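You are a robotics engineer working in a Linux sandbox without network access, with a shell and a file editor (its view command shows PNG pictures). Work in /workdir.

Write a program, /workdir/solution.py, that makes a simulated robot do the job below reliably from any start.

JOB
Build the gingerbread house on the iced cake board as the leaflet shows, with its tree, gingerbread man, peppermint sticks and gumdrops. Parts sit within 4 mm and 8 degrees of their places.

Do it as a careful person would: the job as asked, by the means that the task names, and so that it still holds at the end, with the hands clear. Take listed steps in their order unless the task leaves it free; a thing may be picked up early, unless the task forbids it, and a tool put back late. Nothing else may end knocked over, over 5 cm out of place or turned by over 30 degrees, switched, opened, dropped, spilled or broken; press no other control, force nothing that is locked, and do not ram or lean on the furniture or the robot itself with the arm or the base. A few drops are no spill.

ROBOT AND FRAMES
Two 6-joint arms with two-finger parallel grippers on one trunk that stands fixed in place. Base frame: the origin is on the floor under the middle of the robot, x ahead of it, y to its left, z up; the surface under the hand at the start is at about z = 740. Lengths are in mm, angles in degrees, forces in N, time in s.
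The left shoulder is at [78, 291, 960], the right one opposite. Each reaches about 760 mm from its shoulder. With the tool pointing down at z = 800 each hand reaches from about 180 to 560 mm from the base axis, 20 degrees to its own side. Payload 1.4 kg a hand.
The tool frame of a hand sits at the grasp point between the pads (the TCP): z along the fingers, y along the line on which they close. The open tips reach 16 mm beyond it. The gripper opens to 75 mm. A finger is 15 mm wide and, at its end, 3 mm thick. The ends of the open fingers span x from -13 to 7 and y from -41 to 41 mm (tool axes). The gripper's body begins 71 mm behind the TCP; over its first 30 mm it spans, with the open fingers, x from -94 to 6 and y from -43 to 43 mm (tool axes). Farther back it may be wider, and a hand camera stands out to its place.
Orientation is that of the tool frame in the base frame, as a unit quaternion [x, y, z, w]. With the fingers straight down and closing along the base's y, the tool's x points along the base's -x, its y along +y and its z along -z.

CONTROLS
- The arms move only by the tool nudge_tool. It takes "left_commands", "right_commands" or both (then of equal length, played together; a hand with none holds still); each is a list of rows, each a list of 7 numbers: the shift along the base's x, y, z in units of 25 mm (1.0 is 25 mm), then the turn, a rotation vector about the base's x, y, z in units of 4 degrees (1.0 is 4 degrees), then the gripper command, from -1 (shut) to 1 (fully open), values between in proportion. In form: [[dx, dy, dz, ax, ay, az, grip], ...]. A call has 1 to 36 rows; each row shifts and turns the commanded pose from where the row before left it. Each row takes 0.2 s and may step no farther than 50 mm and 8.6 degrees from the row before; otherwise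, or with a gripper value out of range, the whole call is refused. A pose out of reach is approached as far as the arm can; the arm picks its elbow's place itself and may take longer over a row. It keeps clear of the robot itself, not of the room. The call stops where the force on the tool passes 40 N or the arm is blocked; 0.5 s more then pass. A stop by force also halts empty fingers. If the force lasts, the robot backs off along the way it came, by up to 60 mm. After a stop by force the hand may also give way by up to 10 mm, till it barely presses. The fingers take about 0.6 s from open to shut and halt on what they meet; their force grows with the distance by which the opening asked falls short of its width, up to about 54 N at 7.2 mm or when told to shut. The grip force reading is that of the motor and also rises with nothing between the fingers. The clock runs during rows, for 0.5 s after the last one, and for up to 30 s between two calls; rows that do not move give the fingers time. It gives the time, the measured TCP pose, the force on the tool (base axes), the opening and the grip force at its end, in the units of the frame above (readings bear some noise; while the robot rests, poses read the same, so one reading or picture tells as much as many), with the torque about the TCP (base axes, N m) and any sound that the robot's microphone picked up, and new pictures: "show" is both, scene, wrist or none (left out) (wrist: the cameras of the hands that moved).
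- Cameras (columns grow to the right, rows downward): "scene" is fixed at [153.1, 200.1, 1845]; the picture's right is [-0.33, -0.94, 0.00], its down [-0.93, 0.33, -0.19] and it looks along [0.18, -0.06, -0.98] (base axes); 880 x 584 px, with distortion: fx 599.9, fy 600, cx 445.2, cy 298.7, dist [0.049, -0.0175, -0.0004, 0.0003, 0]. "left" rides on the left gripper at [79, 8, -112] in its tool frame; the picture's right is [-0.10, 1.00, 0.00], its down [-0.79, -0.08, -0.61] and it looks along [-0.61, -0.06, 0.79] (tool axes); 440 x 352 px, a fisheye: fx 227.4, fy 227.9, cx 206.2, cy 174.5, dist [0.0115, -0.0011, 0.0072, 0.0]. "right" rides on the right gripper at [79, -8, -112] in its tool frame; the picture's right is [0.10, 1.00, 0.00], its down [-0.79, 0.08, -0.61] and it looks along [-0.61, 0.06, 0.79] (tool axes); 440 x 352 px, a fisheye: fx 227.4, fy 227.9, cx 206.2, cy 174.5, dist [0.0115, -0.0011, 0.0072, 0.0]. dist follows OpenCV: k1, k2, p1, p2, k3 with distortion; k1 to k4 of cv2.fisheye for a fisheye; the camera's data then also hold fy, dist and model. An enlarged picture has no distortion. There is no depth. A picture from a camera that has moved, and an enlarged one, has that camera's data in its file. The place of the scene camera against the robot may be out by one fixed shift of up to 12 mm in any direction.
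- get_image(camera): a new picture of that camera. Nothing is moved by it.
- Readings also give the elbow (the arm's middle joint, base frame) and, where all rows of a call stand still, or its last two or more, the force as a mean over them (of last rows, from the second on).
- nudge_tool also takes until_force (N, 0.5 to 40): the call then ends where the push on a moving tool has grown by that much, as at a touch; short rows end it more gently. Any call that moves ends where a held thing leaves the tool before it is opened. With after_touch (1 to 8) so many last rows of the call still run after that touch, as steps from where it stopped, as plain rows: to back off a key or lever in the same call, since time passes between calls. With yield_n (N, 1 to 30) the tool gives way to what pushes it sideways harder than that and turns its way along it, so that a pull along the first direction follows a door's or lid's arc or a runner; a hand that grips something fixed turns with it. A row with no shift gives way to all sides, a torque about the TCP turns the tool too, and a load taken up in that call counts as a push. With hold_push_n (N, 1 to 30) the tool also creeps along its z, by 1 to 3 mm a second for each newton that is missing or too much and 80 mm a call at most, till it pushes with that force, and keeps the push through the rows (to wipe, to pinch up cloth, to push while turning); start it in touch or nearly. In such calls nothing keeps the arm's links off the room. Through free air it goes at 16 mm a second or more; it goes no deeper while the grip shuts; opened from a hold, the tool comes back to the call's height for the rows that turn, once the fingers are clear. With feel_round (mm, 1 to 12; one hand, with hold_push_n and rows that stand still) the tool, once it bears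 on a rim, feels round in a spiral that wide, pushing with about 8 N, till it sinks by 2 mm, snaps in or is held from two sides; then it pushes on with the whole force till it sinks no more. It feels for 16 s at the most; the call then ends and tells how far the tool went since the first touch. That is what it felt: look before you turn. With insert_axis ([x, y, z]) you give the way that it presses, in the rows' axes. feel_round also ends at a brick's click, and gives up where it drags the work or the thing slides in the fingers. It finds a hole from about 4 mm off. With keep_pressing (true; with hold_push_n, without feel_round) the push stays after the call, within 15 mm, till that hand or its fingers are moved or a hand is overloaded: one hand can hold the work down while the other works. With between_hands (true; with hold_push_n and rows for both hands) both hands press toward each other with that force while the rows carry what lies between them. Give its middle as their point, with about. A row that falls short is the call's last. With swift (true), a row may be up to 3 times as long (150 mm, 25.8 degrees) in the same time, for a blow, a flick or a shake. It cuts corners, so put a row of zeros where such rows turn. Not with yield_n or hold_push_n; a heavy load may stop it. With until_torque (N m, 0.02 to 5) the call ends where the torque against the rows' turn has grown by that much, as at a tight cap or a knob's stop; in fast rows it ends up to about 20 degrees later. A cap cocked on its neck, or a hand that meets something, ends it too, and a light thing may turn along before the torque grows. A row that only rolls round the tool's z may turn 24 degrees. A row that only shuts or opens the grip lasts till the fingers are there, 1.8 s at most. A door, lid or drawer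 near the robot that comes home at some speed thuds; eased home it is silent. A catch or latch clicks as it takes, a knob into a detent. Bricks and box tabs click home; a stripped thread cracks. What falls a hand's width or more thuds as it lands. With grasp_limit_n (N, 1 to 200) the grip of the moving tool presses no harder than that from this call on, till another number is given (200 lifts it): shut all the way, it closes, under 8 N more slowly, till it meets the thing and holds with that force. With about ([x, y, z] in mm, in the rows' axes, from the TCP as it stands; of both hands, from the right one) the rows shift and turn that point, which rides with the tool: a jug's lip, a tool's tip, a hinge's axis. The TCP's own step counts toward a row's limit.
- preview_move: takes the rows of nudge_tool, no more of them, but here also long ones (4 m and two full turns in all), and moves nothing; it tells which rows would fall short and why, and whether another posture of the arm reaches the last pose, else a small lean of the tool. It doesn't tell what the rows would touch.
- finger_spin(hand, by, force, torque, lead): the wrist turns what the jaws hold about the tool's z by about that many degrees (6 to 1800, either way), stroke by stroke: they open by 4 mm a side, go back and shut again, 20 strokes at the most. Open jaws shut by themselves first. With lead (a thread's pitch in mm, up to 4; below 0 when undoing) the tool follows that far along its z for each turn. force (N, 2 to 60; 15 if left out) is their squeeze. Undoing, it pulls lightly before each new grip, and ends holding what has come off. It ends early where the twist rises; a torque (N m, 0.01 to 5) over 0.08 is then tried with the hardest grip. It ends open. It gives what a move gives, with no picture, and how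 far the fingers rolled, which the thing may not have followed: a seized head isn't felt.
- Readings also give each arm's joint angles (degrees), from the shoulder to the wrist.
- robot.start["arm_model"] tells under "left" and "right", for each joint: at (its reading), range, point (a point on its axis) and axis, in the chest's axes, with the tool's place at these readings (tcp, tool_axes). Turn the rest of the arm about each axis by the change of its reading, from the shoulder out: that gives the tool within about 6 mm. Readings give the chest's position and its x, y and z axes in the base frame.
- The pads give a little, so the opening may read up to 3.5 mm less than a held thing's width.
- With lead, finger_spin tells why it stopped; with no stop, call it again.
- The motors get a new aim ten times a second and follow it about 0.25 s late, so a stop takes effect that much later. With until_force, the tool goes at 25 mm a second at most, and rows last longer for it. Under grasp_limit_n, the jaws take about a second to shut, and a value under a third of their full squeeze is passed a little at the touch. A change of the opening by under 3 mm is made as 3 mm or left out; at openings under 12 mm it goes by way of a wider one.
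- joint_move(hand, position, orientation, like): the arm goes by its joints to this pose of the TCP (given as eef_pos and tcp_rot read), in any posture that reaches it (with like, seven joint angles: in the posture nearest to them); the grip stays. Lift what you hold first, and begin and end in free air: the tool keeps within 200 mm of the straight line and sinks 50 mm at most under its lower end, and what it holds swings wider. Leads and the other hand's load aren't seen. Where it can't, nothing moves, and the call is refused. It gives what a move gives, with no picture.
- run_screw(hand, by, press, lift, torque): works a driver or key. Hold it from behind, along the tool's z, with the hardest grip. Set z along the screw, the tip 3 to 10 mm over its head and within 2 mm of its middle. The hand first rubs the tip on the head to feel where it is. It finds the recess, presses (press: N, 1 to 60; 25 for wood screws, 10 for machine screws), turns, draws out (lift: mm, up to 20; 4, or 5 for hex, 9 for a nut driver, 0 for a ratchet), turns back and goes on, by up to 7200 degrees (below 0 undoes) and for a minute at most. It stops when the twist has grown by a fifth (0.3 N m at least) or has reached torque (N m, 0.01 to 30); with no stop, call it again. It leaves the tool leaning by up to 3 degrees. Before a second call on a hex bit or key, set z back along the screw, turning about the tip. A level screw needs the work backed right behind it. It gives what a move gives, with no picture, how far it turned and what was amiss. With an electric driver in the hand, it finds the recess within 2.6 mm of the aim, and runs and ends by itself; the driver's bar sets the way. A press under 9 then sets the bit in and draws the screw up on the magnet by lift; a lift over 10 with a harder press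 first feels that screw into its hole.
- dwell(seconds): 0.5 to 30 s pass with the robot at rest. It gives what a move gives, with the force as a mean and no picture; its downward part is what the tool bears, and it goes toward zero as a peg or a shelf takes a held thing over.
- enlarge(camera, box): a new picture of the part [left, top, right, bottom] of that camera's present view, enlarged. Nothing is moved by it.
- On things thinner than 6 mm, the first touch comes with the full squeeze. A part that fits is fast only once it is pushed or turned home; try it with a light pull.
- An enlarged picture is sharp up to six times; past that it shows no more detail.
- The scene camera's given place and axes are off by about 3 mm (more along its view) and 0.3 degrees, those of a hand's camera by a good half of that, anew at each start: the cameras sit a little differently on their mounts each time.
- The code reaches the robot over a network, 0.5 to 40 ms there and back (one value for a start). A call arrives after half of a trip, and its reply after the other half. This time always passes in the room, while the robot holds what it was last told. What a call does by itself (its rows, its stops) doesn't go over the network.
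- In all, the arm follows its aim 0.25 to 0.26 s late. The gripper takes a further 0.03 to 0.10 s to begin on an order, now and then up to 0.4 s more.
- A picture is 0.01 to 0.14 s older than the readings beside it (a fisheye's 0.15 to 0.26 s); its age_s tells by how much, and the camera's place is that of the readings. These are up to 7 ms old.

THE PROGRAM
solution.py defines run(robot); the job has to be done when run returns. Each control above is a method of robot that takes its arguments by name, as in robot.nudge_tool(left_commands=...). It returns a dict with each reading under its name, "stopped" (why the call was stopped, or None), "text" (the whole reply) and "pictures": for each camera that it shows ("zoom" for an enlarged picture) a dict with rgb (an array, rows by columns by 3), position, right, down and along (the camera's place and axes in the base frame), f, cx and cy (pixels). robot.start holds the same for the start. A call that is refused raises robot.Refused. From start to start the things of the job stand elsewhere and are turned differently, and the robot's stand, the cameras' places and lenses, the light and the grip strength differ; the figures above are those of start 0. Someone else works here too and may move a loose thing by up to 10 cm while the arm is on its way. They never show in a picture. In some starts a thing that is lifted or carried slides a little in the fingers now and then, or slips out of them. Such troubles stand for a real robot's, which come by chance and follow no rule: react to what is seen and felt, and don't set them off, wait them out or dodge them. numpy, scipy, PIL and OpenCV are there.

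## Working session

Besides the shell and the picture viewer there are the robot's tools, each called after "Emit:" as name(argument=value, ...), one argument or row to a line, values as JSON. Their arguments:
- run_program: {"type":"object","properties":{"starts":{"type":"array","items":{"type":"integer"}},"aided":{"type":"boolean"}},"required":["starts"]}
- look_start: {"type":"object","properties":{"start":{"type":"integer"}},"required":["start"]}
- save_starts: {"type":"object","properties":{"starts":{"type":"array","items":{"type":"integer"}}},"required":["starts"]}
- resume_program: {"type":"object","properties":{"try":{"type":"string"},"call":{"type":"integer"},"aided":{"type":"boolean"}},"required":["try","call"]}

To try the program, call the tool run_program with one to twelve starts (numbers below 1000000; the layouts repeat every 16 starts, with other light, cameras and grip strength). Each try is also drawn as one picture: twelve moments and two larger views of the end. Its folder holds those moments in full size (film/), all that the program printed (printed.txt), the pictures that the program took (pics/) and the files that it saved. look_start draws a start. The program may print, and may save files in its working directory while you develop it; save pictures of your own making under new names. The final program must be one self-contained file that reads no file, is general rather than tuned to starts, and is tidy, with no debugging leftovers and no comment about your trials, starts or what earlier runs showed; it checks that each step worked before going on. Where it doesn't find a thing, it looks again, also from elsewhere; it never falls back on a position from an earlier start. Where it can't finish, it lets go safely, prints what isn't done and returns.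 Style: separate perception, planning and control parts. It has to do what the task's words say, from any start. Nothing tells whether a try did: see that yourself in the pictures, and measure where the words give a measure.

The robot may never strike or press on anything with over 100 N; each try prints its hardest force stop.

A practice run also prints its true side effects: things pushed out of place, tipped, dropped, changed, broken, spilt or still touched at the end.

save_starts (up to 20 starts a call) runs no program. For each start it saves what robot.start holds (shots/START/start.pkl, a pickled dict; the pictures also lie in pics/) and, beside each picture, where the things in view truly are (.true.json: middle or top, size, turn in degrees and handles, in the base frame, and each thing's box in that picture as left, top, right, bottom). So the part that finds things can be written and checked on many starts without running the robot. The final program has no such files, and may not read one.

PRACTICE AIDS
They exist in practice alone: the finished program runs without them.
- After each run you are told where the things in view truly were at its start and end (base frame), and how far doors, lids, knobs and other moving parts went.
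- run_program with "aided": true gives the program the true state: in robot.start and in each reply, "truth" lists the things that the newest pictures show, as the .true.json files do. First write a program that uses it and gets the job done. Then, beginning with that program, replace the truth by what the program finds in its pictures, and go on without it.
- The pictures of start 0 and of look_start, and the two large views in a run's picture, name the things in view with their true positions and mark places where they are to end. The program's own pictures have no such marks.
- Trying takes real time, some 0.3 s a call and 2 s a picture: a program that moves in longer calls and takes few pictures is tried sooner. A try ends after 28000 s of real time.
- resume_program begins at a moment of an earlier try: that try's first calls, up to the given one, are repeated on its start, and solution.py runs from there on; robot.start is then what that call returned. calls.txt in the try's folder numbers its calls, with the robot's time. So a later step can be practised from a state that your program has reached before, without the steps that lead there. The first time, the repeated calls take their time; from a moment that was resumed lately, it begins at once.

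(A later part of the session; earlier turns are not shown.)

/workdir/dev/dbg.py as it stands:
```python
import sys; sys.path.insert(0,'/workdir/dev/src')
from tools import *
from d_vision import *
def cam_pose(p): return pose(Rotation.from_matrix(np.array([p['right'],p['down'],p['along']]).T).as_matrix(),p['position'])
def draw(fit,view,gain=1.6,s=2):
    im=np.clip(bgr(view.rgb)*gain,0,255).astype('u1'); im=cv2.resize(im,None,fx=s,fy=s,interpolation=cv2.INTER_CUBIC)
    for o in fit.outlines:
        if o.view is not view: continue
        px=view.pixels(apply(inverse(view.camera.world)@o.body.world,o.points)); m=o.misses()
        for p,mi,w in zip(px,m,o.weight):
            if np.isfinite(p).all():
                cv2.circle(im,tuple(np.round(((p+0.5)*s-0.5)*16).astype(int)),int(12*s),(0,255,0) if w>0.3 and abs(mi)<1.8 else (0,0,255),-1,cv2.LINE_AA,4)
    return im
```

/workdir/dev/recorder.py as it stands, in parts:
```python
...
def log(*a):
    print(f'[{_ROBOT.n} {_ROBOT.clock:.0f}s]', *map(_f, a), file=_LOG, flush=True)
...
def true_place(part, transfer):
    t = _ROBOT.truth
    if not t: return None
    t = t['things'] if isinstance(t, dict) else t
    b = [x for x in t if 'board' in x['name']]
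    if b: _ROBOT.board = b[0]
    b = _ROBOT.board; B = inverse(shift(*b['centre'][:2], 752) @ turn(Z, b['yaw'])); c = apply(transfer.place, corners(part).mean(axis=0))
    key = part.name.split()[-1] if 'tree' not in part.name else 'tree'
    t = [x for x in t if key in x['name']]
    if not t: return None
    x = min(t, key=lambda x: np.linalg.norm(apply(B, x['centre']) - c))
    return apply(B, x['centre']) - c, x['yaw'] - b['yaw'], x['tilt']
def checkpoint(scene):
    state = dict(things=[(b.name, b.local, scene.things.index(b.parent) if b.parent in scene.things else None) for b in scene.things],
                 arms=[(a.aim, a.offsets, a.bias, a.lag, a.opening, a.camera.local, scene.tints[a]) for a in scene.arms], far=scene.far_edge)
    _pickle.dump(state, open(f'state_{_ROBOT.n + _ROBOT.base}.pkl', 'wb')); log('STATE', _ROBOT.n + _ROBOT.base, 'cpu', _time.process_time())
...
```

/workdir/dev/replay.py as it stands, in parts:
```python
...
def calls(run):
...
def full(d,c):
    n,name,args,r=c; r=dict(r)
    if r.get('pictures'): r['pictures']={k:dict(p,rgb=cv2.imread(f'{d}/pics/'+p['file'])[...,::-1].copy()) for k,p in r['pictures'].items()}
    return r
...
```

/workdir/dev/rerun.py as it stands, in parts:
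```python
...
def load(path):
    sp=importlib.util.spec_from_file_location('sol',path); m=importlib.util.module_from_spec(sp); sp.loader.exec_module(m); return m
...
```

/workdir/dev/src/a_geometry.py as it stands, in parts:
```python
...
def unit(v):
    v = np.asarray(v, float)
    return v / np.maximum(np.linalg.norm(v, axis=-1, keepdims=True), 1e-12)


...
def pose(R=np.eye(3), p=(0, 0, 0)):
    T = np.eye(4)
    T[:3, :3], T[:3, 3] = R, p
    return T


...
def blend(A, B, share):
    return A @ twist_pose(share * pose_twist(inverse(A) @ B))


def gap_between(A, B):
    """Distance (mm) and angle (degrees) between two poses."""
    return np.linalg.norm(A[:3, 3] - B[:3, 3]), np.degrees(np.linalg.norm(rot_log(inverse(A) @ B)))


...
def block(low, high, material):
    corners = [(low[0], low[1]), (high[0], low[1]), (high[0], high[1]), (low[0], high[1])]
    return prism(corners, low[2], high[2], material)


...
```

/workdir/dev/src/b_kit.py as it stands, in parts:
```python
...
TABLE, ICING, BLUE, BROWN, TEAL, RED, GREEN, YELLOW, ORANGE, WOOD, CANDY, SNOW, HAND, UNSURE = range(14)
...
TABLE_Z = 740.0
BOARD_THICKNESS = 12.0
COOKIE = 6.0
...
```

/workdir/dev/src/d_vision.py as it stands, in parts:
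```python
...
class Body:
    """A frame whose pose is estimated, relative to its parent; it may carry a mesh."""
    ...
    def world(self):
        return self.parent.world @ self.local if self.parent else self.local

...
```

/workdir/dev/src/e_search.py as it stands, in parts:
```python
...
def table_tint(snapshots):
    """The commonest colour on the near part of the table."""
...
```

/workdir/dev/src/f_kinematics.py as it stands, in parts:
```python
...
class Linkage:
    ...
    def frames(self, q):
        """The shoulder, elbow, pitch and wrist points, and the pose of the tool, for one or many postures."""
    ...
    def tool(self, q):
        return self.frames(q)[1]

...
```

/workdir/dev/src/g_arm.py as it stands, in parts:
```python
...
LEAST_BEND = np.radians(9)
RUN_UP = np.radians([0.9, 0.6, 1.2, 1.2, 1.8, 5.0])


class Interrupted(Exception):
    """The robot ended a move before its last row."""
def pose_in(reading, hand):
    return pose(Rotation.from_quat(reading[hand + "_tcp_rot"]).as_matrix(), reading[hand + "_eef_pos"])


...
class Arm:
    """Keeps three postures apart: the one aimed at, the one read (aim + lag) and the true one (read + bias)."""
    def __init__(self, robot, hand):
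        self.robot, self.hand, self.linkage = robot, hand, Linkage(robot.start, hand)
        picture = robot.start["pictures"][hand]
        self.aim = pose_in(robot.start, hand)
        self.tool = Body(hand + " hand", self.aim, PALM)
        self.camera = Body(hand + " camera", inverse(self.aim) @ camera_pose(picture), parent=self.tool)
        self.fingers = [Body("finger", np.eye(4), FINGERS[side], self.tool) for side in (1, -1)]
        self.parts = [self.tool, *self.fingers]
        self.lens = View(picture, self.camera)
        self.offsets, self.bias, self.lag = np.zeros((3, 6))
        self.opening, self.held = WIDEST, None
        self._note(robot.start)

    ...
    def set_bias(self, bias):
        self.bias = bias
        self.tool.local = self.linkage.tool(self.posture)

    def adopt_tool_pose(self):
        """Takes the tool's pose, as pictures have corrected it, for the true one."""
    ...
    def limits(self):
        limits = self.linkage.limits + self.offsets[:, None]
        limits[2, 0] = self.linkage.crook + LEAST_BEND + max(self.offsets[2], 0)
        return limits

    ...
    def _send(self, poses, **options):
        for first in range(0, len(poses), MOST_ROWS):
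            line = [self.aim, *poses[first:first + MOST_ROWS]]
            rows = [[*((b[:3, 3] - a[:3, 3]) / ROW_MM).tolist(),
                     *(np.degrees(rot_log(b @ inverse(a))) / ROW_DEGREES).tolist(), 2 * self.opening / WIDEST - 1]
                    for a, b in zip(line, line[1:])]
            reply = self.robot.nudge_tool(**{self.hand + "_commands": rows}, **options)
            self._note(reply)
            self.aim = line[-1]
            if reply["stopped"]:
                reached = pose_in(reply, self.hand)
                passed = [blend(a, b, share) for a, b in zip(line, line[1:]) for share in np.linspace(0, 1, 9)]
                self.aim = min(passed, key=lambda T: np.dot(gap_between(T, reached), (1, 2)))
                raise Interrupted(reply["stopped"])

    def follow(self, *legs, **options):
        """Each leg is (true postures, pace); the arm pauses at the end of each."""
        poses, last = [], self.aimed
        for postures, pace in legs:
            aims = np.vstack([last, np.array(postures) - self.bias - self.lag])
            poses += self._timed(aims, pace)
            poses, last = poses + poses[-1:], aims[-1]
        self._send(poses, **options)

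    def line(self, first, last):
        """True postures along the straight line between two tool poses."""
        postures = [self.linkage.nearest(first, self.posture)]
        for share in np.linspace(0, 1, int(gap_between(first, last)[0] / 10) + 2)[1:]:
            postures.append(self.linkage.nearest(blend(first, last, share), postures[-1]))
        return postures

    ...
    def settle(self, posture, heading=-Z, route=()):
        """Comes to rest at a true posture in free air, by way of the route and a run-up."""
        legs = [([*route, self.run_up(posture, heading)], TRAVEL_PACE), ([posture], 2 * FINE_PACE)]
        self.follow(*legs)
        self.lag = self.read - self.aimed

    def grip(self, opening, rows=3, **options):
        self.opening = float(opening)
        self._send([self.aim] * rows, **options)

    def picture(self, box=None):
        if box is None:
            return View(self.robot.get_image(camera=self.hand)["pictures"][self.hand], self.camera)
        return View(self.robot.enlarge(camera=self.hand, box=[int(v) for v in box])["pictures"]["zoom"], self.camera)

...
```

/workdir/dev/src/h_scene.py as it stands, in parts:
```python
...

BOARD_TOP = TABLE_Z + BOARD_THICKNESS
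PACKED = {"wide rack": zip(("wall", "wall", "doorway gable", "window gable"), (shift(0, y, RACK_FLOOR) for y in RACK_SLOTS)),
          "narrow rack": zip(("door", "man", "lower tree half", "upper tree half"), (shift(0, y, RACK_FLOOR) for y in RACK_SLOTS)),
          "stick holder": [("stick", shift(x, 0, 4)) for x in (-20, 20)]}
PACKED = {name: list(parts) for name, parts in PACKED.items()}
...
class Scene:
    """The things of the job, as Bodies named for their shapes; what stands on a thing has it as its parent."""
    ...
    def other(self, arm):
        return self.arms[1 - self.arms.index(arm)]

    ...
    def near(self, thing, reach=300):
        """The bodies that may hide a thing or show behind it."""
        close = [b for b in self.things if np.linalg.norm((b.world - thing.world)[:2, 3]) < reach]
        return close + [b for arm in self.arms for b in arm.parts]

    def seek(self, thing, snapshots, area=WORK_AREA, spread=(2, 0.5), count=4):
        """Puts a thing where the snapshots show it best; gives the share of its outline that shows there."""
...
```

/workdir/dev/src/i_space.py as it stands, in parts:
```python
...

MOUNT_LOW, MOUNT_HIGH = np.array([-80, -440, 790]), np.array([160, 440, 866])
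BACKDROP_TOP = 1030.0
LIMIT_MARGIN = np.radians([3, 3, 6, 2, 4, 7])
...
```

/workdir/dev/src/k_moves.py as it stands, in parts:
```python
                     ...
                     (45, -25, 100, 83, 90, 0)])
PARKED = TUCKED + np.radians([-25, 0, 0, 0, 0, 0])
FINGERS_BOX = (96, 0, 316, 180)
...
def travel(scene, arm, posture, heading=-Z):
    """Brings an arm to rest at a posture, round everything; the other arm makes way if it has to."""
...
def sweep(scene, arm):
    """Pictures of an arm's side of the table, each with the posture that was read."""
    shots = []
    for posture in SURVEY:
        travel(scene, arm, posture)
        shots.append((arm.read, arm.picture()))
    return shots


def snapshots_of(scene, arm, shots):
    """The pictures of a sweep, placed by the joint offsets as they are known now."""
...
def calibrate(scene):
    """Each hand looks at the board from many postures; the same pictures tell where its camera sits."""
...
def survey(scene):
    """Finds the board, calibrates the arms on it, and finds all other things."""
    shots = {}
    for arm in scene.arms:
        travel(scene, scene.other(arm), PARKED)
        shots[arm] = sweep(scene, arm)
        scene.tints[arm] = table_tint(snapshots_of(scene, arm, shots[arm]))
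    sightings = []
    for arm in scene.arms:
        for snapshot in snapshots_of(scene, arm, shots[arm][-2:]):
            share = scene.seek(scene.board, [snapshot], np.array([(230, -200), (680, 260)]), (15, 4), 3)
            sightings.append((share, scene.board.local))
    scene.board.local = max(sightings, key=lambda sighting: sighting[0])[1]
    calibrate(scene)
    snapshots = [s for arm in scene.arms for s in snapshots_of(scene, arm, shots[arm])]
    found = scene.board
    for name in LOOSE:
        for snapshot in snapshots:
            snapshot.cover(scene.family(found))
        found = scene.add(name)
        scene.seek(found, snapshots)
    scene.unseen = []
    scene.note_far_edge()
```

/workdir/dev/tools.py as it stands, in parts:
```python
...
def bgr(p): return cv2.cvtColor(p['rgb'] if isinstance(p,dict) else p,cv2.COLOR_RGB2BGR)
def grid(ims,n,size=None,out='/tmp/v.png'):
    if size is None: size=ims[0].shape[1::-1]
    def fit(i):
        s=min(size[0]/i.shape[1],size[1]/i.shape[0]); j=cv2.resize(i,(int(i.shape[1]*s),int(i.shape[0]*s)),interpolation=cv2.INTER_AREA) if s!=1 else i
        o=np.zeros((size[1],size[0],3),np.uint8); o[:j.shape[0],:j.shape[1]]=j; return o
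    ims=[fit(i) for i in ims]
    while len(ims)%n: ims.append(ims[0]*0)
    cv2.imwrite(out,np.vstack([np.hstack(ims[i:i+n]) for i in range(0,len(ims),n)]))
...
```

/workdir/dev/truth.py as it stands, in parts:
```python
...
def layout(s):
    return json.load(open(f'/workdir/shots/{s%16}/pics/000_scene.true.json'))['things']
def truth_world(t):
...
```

View /tmp/v.png

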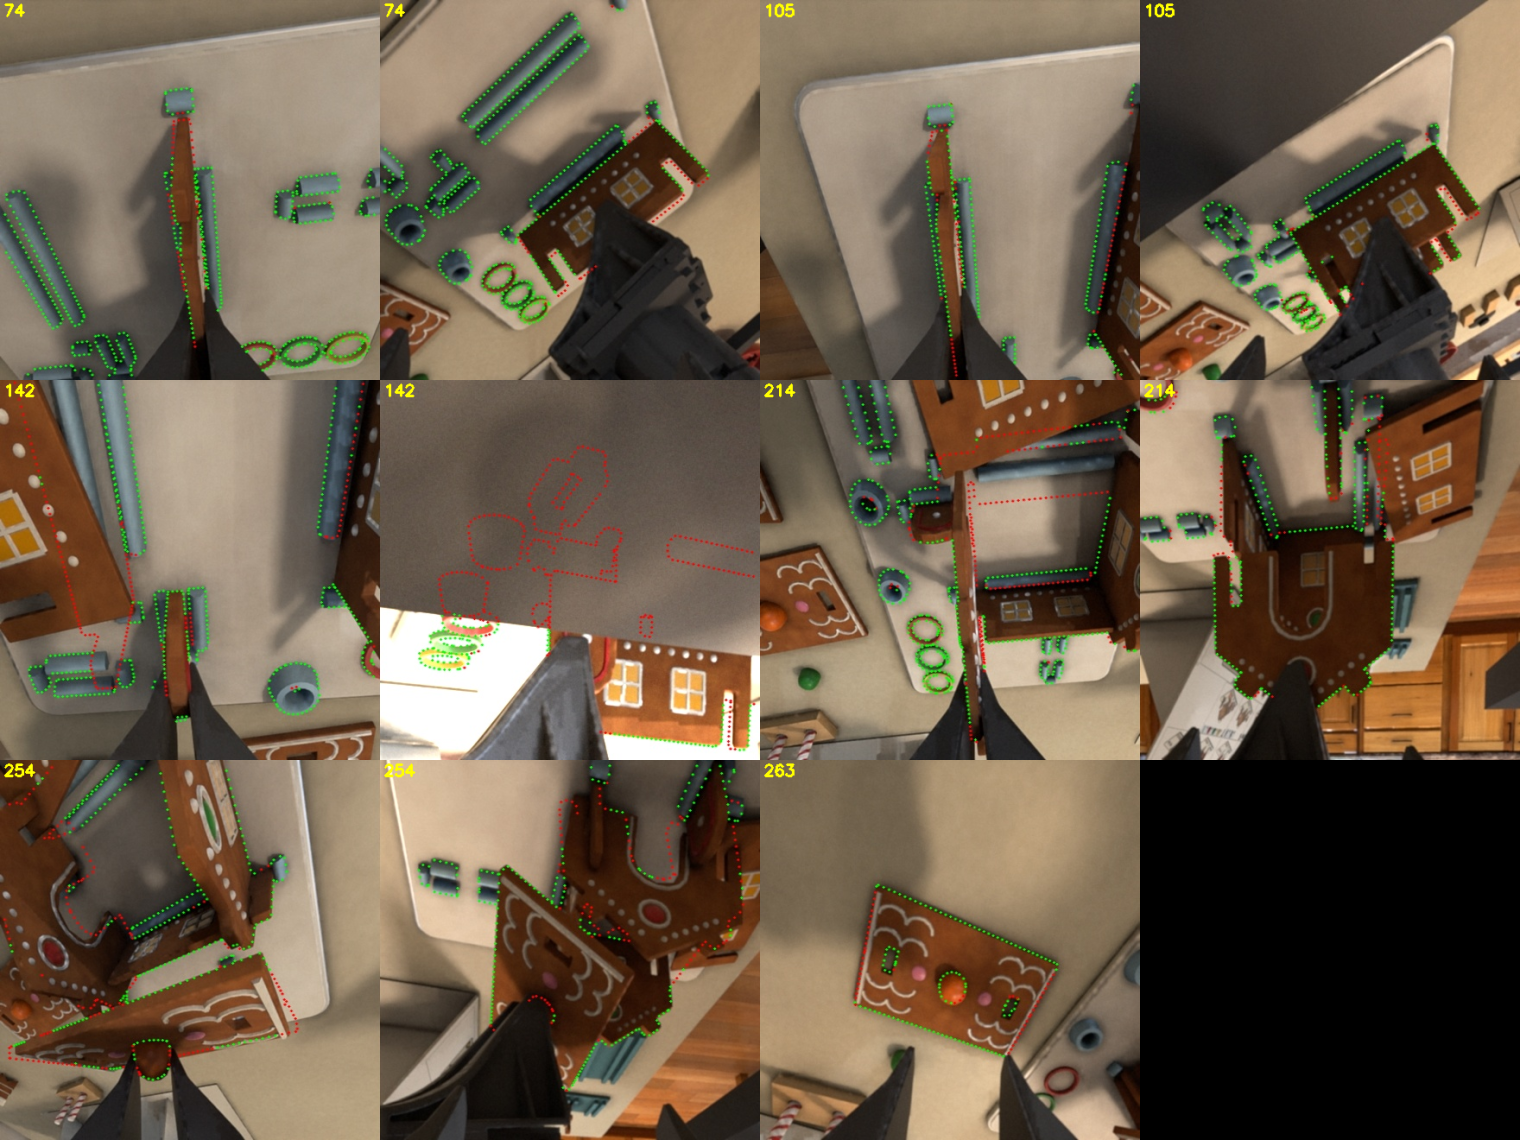

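```bash
cd /workdir/dev; cat > /tmp/t3.py <<'E'
from tools import *
from truth import *
import pickle
np.set_printoptions(suppress=True,precision=0,linewidth=200)
for s in range(16):
    st=pickle.load(open(f'/workdir/shots/{s}/start.pkl','rb')); p=st['pictures']['scene']
    W=truth_world(layout(s))
    print(s,np.array(p['position']),np.round(100*np.array(p['along'])),round(p['f']),'|',*[f"{k[:4]}:{W[k].world[0,3]:.0f},{W[k].world[1,3]:.0f}" for k in('board','wide rack','narrow rack','roof','roof 2','chimney','stick holder','red gumdrop','green gumdrop')])
ims=[cv2.resize(cv2.imread(f'/workdir/shots/{s}/pics/000_scene.png'),(440,292)) for s in (1,3,5,6,7,9,11,12,15)]
grid(ims,3,(440,292))
E
./py /tmp/t3.py; cat tools.py | head -30
```

```text
0 [ 153.  200. 1845.] [ 18.  -6. -98.] 600 | boar:421,13 wide:437,244 narr:462,422 roof:351,-426 roof:395,-206 chim:479,-453 stic:478,-222 red :288,-185 gree:467,-304
1 [  94. -174. 1836.] [ 15.  24. -96.] 676 | boar:377,40 wide:319,272 narr:320,468 roof:294,-177 roof:415,-214 chim:509,-389 stic:516,-215 red :506,-110 gree:360,-387
2 [ 144. -253. 1825.] [ 25.  32. -91.] 607 | boar:460,23 wide:466,239 narr:487,381 roof:377,-241 roof:496,-276 chim:432,-455 stic:592,-228 red :583,-318 gree:449,-126
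3 [  48.  732. 1914.] [ 30. -50. -81.] 783 | boar:440,10 wide:428,248 narr:485,415 roof:310,-223 roof:450,-230 chim:367,-375 stic:578,-240 red :455,-343 gree:474,-429
4 [   2. 1081. 1597.] [ 27. -75. -60.] 783 | boar:311,23 wide:264,249 narr:374,390 roof:213,-225 roof:302,-438 chim:410,-316 stic:403,-156 red :404,-257 gree:333,-306
5 [ -37.  880. 1204.] [ 44. -80. -40.] 766 | boar:357,11 wide:285,240 narr:324,412 roof:244,-274 roof:363,-267 chim:466,-346 stic:478,-232 red :478,-455 gree:329,-444
6 [ 130.   14. 1854.] [ 33.   0. -94.] 684 | boar:571,59 wide:479,288 narr:521,454 roof:395,-83 roof:477,-259 chim:555,-414 stic:666,-238 red :616,-139 gree:356,-283
7 [-444. 1986. 1391.] [ 44. -87. -23.] 783 | boar:498,-6 wide:456,251 narr:516,424 roof:397,-452 roof:451,-231 chim:591,-425 stic:540,-206 red :630,-324 gree:606,-222
8 [  32.  716. 1968.] [ 29. -44. -85.] 783 | boar:475,57 wide:367,303 narr:427,458 roof:334,-385 roof:361,-184 chim:494,-429 stic:484,-215 red :470,-301 gree:553,-253
9 [-266.  685. 1940.] [ 48. -41. -78.] 783 | boar:415,-12 wide:392,255 narr:386,426 roof:310,-224 roof:424,-212 chim:517,-424 stic:582,-281 red :464,-402 gree:503,-224
10 [  35.  205. 1841.] [ 25.  -5. -97.] 675 | boar:420,118 wide:323,347 narr:374,520 roof:283,-249 roof:398,-147 chim:493,-321 stic:510,-95 red :273,-113 gree:243,69
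11 [ -10.  284. 2160.] [ 24. -15. -96.] 783 | boar:431,10 wide:416,244 narr:443,412 roof:316,-257 roof:496,-501 chim:391,-372 stic:441,-280 red :548,-323 gree:263,-438
12 [ 167. -113. 1817.] [ 28.  11. -95.] 659 | boar:509,-12 wide:447,234 narr:456,410 roof:362,-255 roof:521,-241 chim:570,-416 stic:622,-236 red :390,-381 gree:467,-387
13 [  35.  770. 1395.] [ 46. -67. -59.] 779 | boar:425,20 wide:421,242 narr:402,426 roof:340,-295 roof:465,-230 chim:376,-408 stic:562,-263 red :507,-347 gree:559,-185
14 [-388.  793. 1738.] [ 61. -47. -64.] 783 | boar:479,54 wide:385,290 narr:411,477 roof:326,-285 roof:468,-183 chim:429,-335 stic:575,-188 red :374,-151 gree:303,-167
15 [ 159.  252. 1833.] [ 24. -18. -95.] 533 | boar:464,-17 wide:516,246 narr:419,426 roof:453,-483 roof:498,-240 chim:409,-281 stic:598,-288 red :477,-386 gree:303,-68
import numpy as np, cv2, pickle, glob, json
def bgr(p): return cv2.cvtColor(p['rgb'] if isinstance(p,dict) else p,cv2.COLOR_RGB2BGR)
def grid(ims,n,size=None,out='/tmp/v.png'):
    if size is None: size=ims[0].shape[1::-1]
    def fit(i):
        s=min(size[0]/i.shape[1],size[1]/i.shape[0]); j=cv2.resize(i,(int(i.shape[1]*s),int(i.shape[0]*s)),interpolation=cv2.INTER_AREA) if s!=1 else i
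        o=np.zeros((size[1],size[0],3),np.uint8); o[:j.shape[0],:j.shape[1]]=j; return o
    ims=[fit(i) for i in ims]
    while len(ims)%n: ims.append(ims[0]*0)
    cv2.imwrite(out,np.vstack([np.hstack(ims[i:i+n]) for i in range(0,len(ims),n)]))
def rectify(z,O,U,V,ur,vr,s=4,gain=1.5,gridstep=10):
    us=np.arange(ur[0],ur[1],1/s); vs=np.arange(vr[1],vr[0],-1/s)
    P=np.array(O)+us[None,:,None]*np.array(U)+vs[:,None,None]*np.array(V)-z['position']
    x=P@z['right']/(P@z['along'])*z['f']+z['cx']; y=P@z['down']/(P@z['along'])*z['f']+z['cy']
    im=cv2.remap(bgr(z),x.astype('f4'),y.astype('f4'),cv2.INTER_CUBIC)
    im=np.clip(im*gain,0,255).astype('u1'); g=im.copy()
    if gridstep:
      for u in range(int(np.ceil(ur[0]/gridstep))*gridstep,int(ur[1]),gridstep):
        c=int(round((u-ur[0])*s)); cv2.line(g,(c,0),(c,g.shape[0]),(255,255,0) if u%50 else (0,0,255),1)
        if u%20==0 or s>5: cv2.putText(im,str(u),(c-8,10),0,0.38,(255,255,255),1); cv2.putText(g,str(u),(c-8,10),0,0.38,(255,255,255),1)
      for v in range(int(np.ceil(vr[0]/gridstep))*gridstep,int(vr[1]),gridstep):
        c=int(round((vr[1]-v)*s)); cv2.line(g,(0,c),(g.shape[1],c),(255,255,0) if v%50 else (0,0,255),1)
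        if v%20==0 or s>5: cv2.putText(im,str(v),(0,c+4),0,0.38,(255,255,255),1); cv2.putText(g,str(v),(0,c+4),0,0.38,(255,255,255),1)
    return cv2.addWeighted(im,0.7,g,0.3,0)
```

View /tmp/v.png

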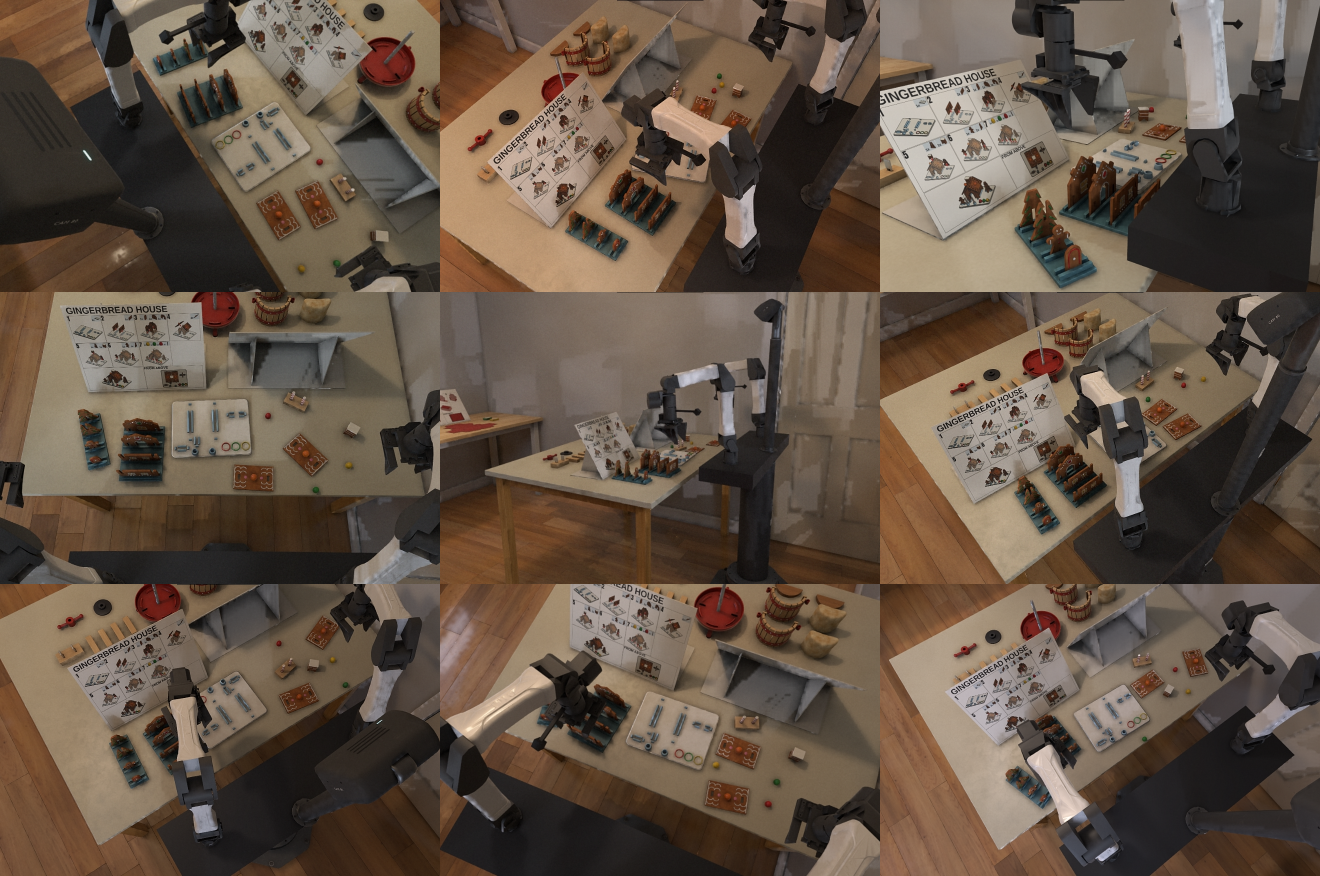

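```bash
cd /workdir/dev; cat > /tmp/t3.py <<'E'
from tools import *
from replay import *
d,c=calls('011_start13')
ims=[bgr(list(full(d,x)['pictures'].values())[0]) for x in c[1:19] if x[1]=='get_image']
grid(ims,4,(396,317))
E
./py /tmp/t3.py
```

```text
(no output)
```

View /tmp/v.png

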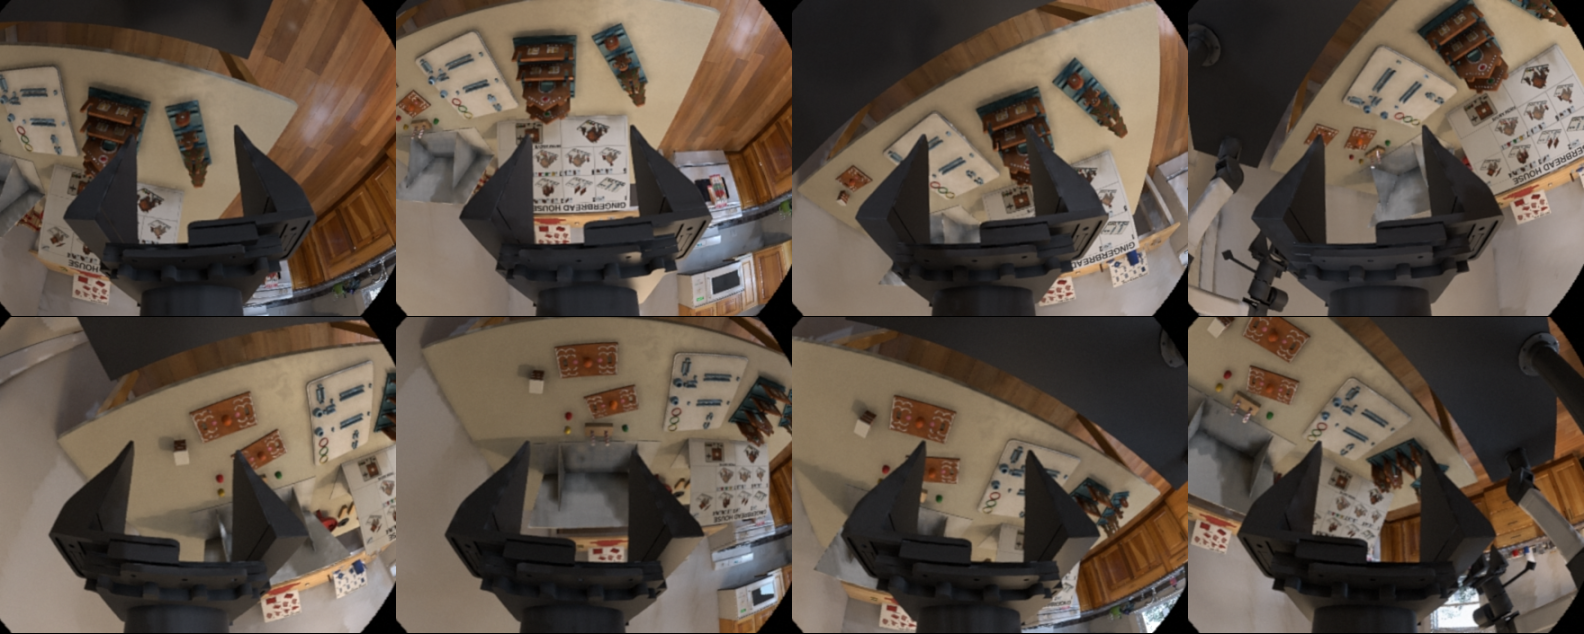

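```bash
cd /workdir/dev/src; python - <<'E'
import re
def sub(f,a,b,n=1):
    s=open(f).read(); assert s.count(a)>=1,(f,a); open(f,'w').write(s.replace(a,b) if n==0 else s.replace(a,b,n))
sub('b_kit.py','BOARD_THICKNESS = 12.0','BOARD_THICKNESS = 10.0')
sub('../recorder.py',"[:2], 752)","[:2], 750)")
sub('g_arm.py','''RUN_UP = np.radians([0.9, 0.6, 1.2, 1.2, 1.8, 5.0])
''','''RUN_UP = np.radians([0.9, 0.6, 1.2, 1.2, 1.8, 5.0])
MOST_LAG = np.radians([1.5, 1.5, 2.0, 2.5, 2.5, 3.0])
''')
sub('g_arm.py','''        self.parts = [self.tool, *self.fingers]
''','''        self.links = [Body("link", np.eye(4), block((-36, -36, -30), (36, 36, length + 20), UNSURE))
                      for length in self.linkage.lengths[:2]]
        self.parts = [self.tool, *self.fingers, *self.links]
''')
sub('g_arm.py','''        self.tool.local = self.linkage.tool(self.posture)

    def adopt''','''        joints, self.tool.local = self.linkage.frames(self.posture)
        for link, first, last in zip(self.links, joints, joints[1:]):
            along = unit(last - first)
            across = unit(np.cross(Z, along))
            link.local = pose(np.c_[across, np.cross(along, across), along], first)

    def adopt''')
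sub('g_arm.py','''            self.aim = line[-1]
            if reply["stopped"]:
                reached = pose_in(reply, self.hand)
                passed = [blend(a, b, share) for a, b in zip(line, line[1:]) for share in np.linspace(0, 1, 9)]
                self.aim = min(passed, key=lambda T: np.dot(gap_between(T, reached), (1, 2)))
                raise Interrupted(reply["stopped"])
''','''            self.aim = line[-1]
            if reply["stopped"] or "out of reach" in reply["text"]:
                log("INTERRUPTED", self.hand, reply["stopped"], [l for l in reply["text"].split("\\n") if "reach" in l])
                self.aim = self.linkage.tool(self.read - self.lag)
                raise Interrupted(reply["stopped"] or "out of reach")
''')
sub('g_arm.py','''        poses, last = [], self.aimed
        for postures, pace in legs:
            aims = np.vstack([last, np.array(postures) - self.bias - self.lag])
''','''        poses, last = [], self.aimed
        low, high = self.linkage.limits.T + np.radians([[0.4], [-0.4]])
        low[2] = self.linkage.crook + 0.75 * LEAST_BEND
        for postures, pace in legs:
            aims = np.vstack([last, np.clip(np.array(postures) - self.bias - self.lag, low, high)])
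''')
sub('g_arm.py','''        self.lag = self.read - self.aimed

''','''        self.lag = self.read - self.aimed
        if np.any(np.abs(self.lag) > MOST_LAG):
            log("RESYNC", self.hand, np.degrees(self.lag))
            self.aim, self.lag = self.linkage.tool(self.read), np.zeros(6)

''')
sub('h_scene.py','''BOARD_TOP = TABLE_Z + BOARD_THICKNESS
''','''BOARD_TOP = TABLE_Z + BOARD_THICKNESS
MOUNT_LOW, MOUNT_HIGH = np.array([-80, -440, 790]), np.array([160, 440, 866])
MOUNT = Body("mount", np.eye(4), block(MOUNT_LOW, MOUNT_HIGH, UNSURE))
''')
sub('i_space.py','''MOUNT_LOW, MOUNT_HIGH = np.array([-80, -440, 790]), np.array([160, 440, 866])
''','')
sub('h_scene.py','''        return close + [b for arm in self.arms for b in arm.parts]''','''        return [*close, MOUNT, *(b for arm in self.arms for b in arm.parts)]''')
sub('k_moves.py','''        shots.append((arm.read, arm.picture()))
''','''        shots += [(arm.read, arm.picture(box)) for box in SURVEY_BOXES]
''')
sub('k_moves.py','''PARKED =''','''SURVEY_BOXES = None, (45, 0, 225, 180), (195, 0, 375, 180)
PARKED =''')
sub('k_moves.py','shots[arm][-2:]','shots[arm][-6::3]')
E
cat > /tmp/extra.py <<'E'
def run(robot):
    scene = Scene([Arm(robot, hand) for hand in ("left", "right")])
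    shots = {}
    for arm in scene.arms:
        travel(scene, scene.other(arm), PARKED)
        shots[arm] = sweep(scene, arm)
        scene.tints[arm] = table_tint(snapshots_of(scene, arm, shots[arm]))
    sightings = []
    for arm in scene.arms:
        for snapshot in snapshots_of(scene, arm, shots[arm][-6::3]):
            share = scene.seek(scene.board, [snapshot], np.array([(230, -200), (680, 260)]), (15, 4), 3)
            sightings.append((share, scene.board.local))
    scene.board.local = max(sightings, key=lambda sighting: sighting[0])[1]
    calibrate(scene)
    checkpoint(scene)
    import resource; log("mem", resource.getrusage(resource.RUSAGE_SELF).ru_maxrss)
E
cd ..; ./py build.py /tmp/extra.py; free -m
```

```text
1713 lines
               total        used        free      shared  buff/cache   available
Mem:            3984         334        3608          13         263        3650
Swap:              0           0           0
```

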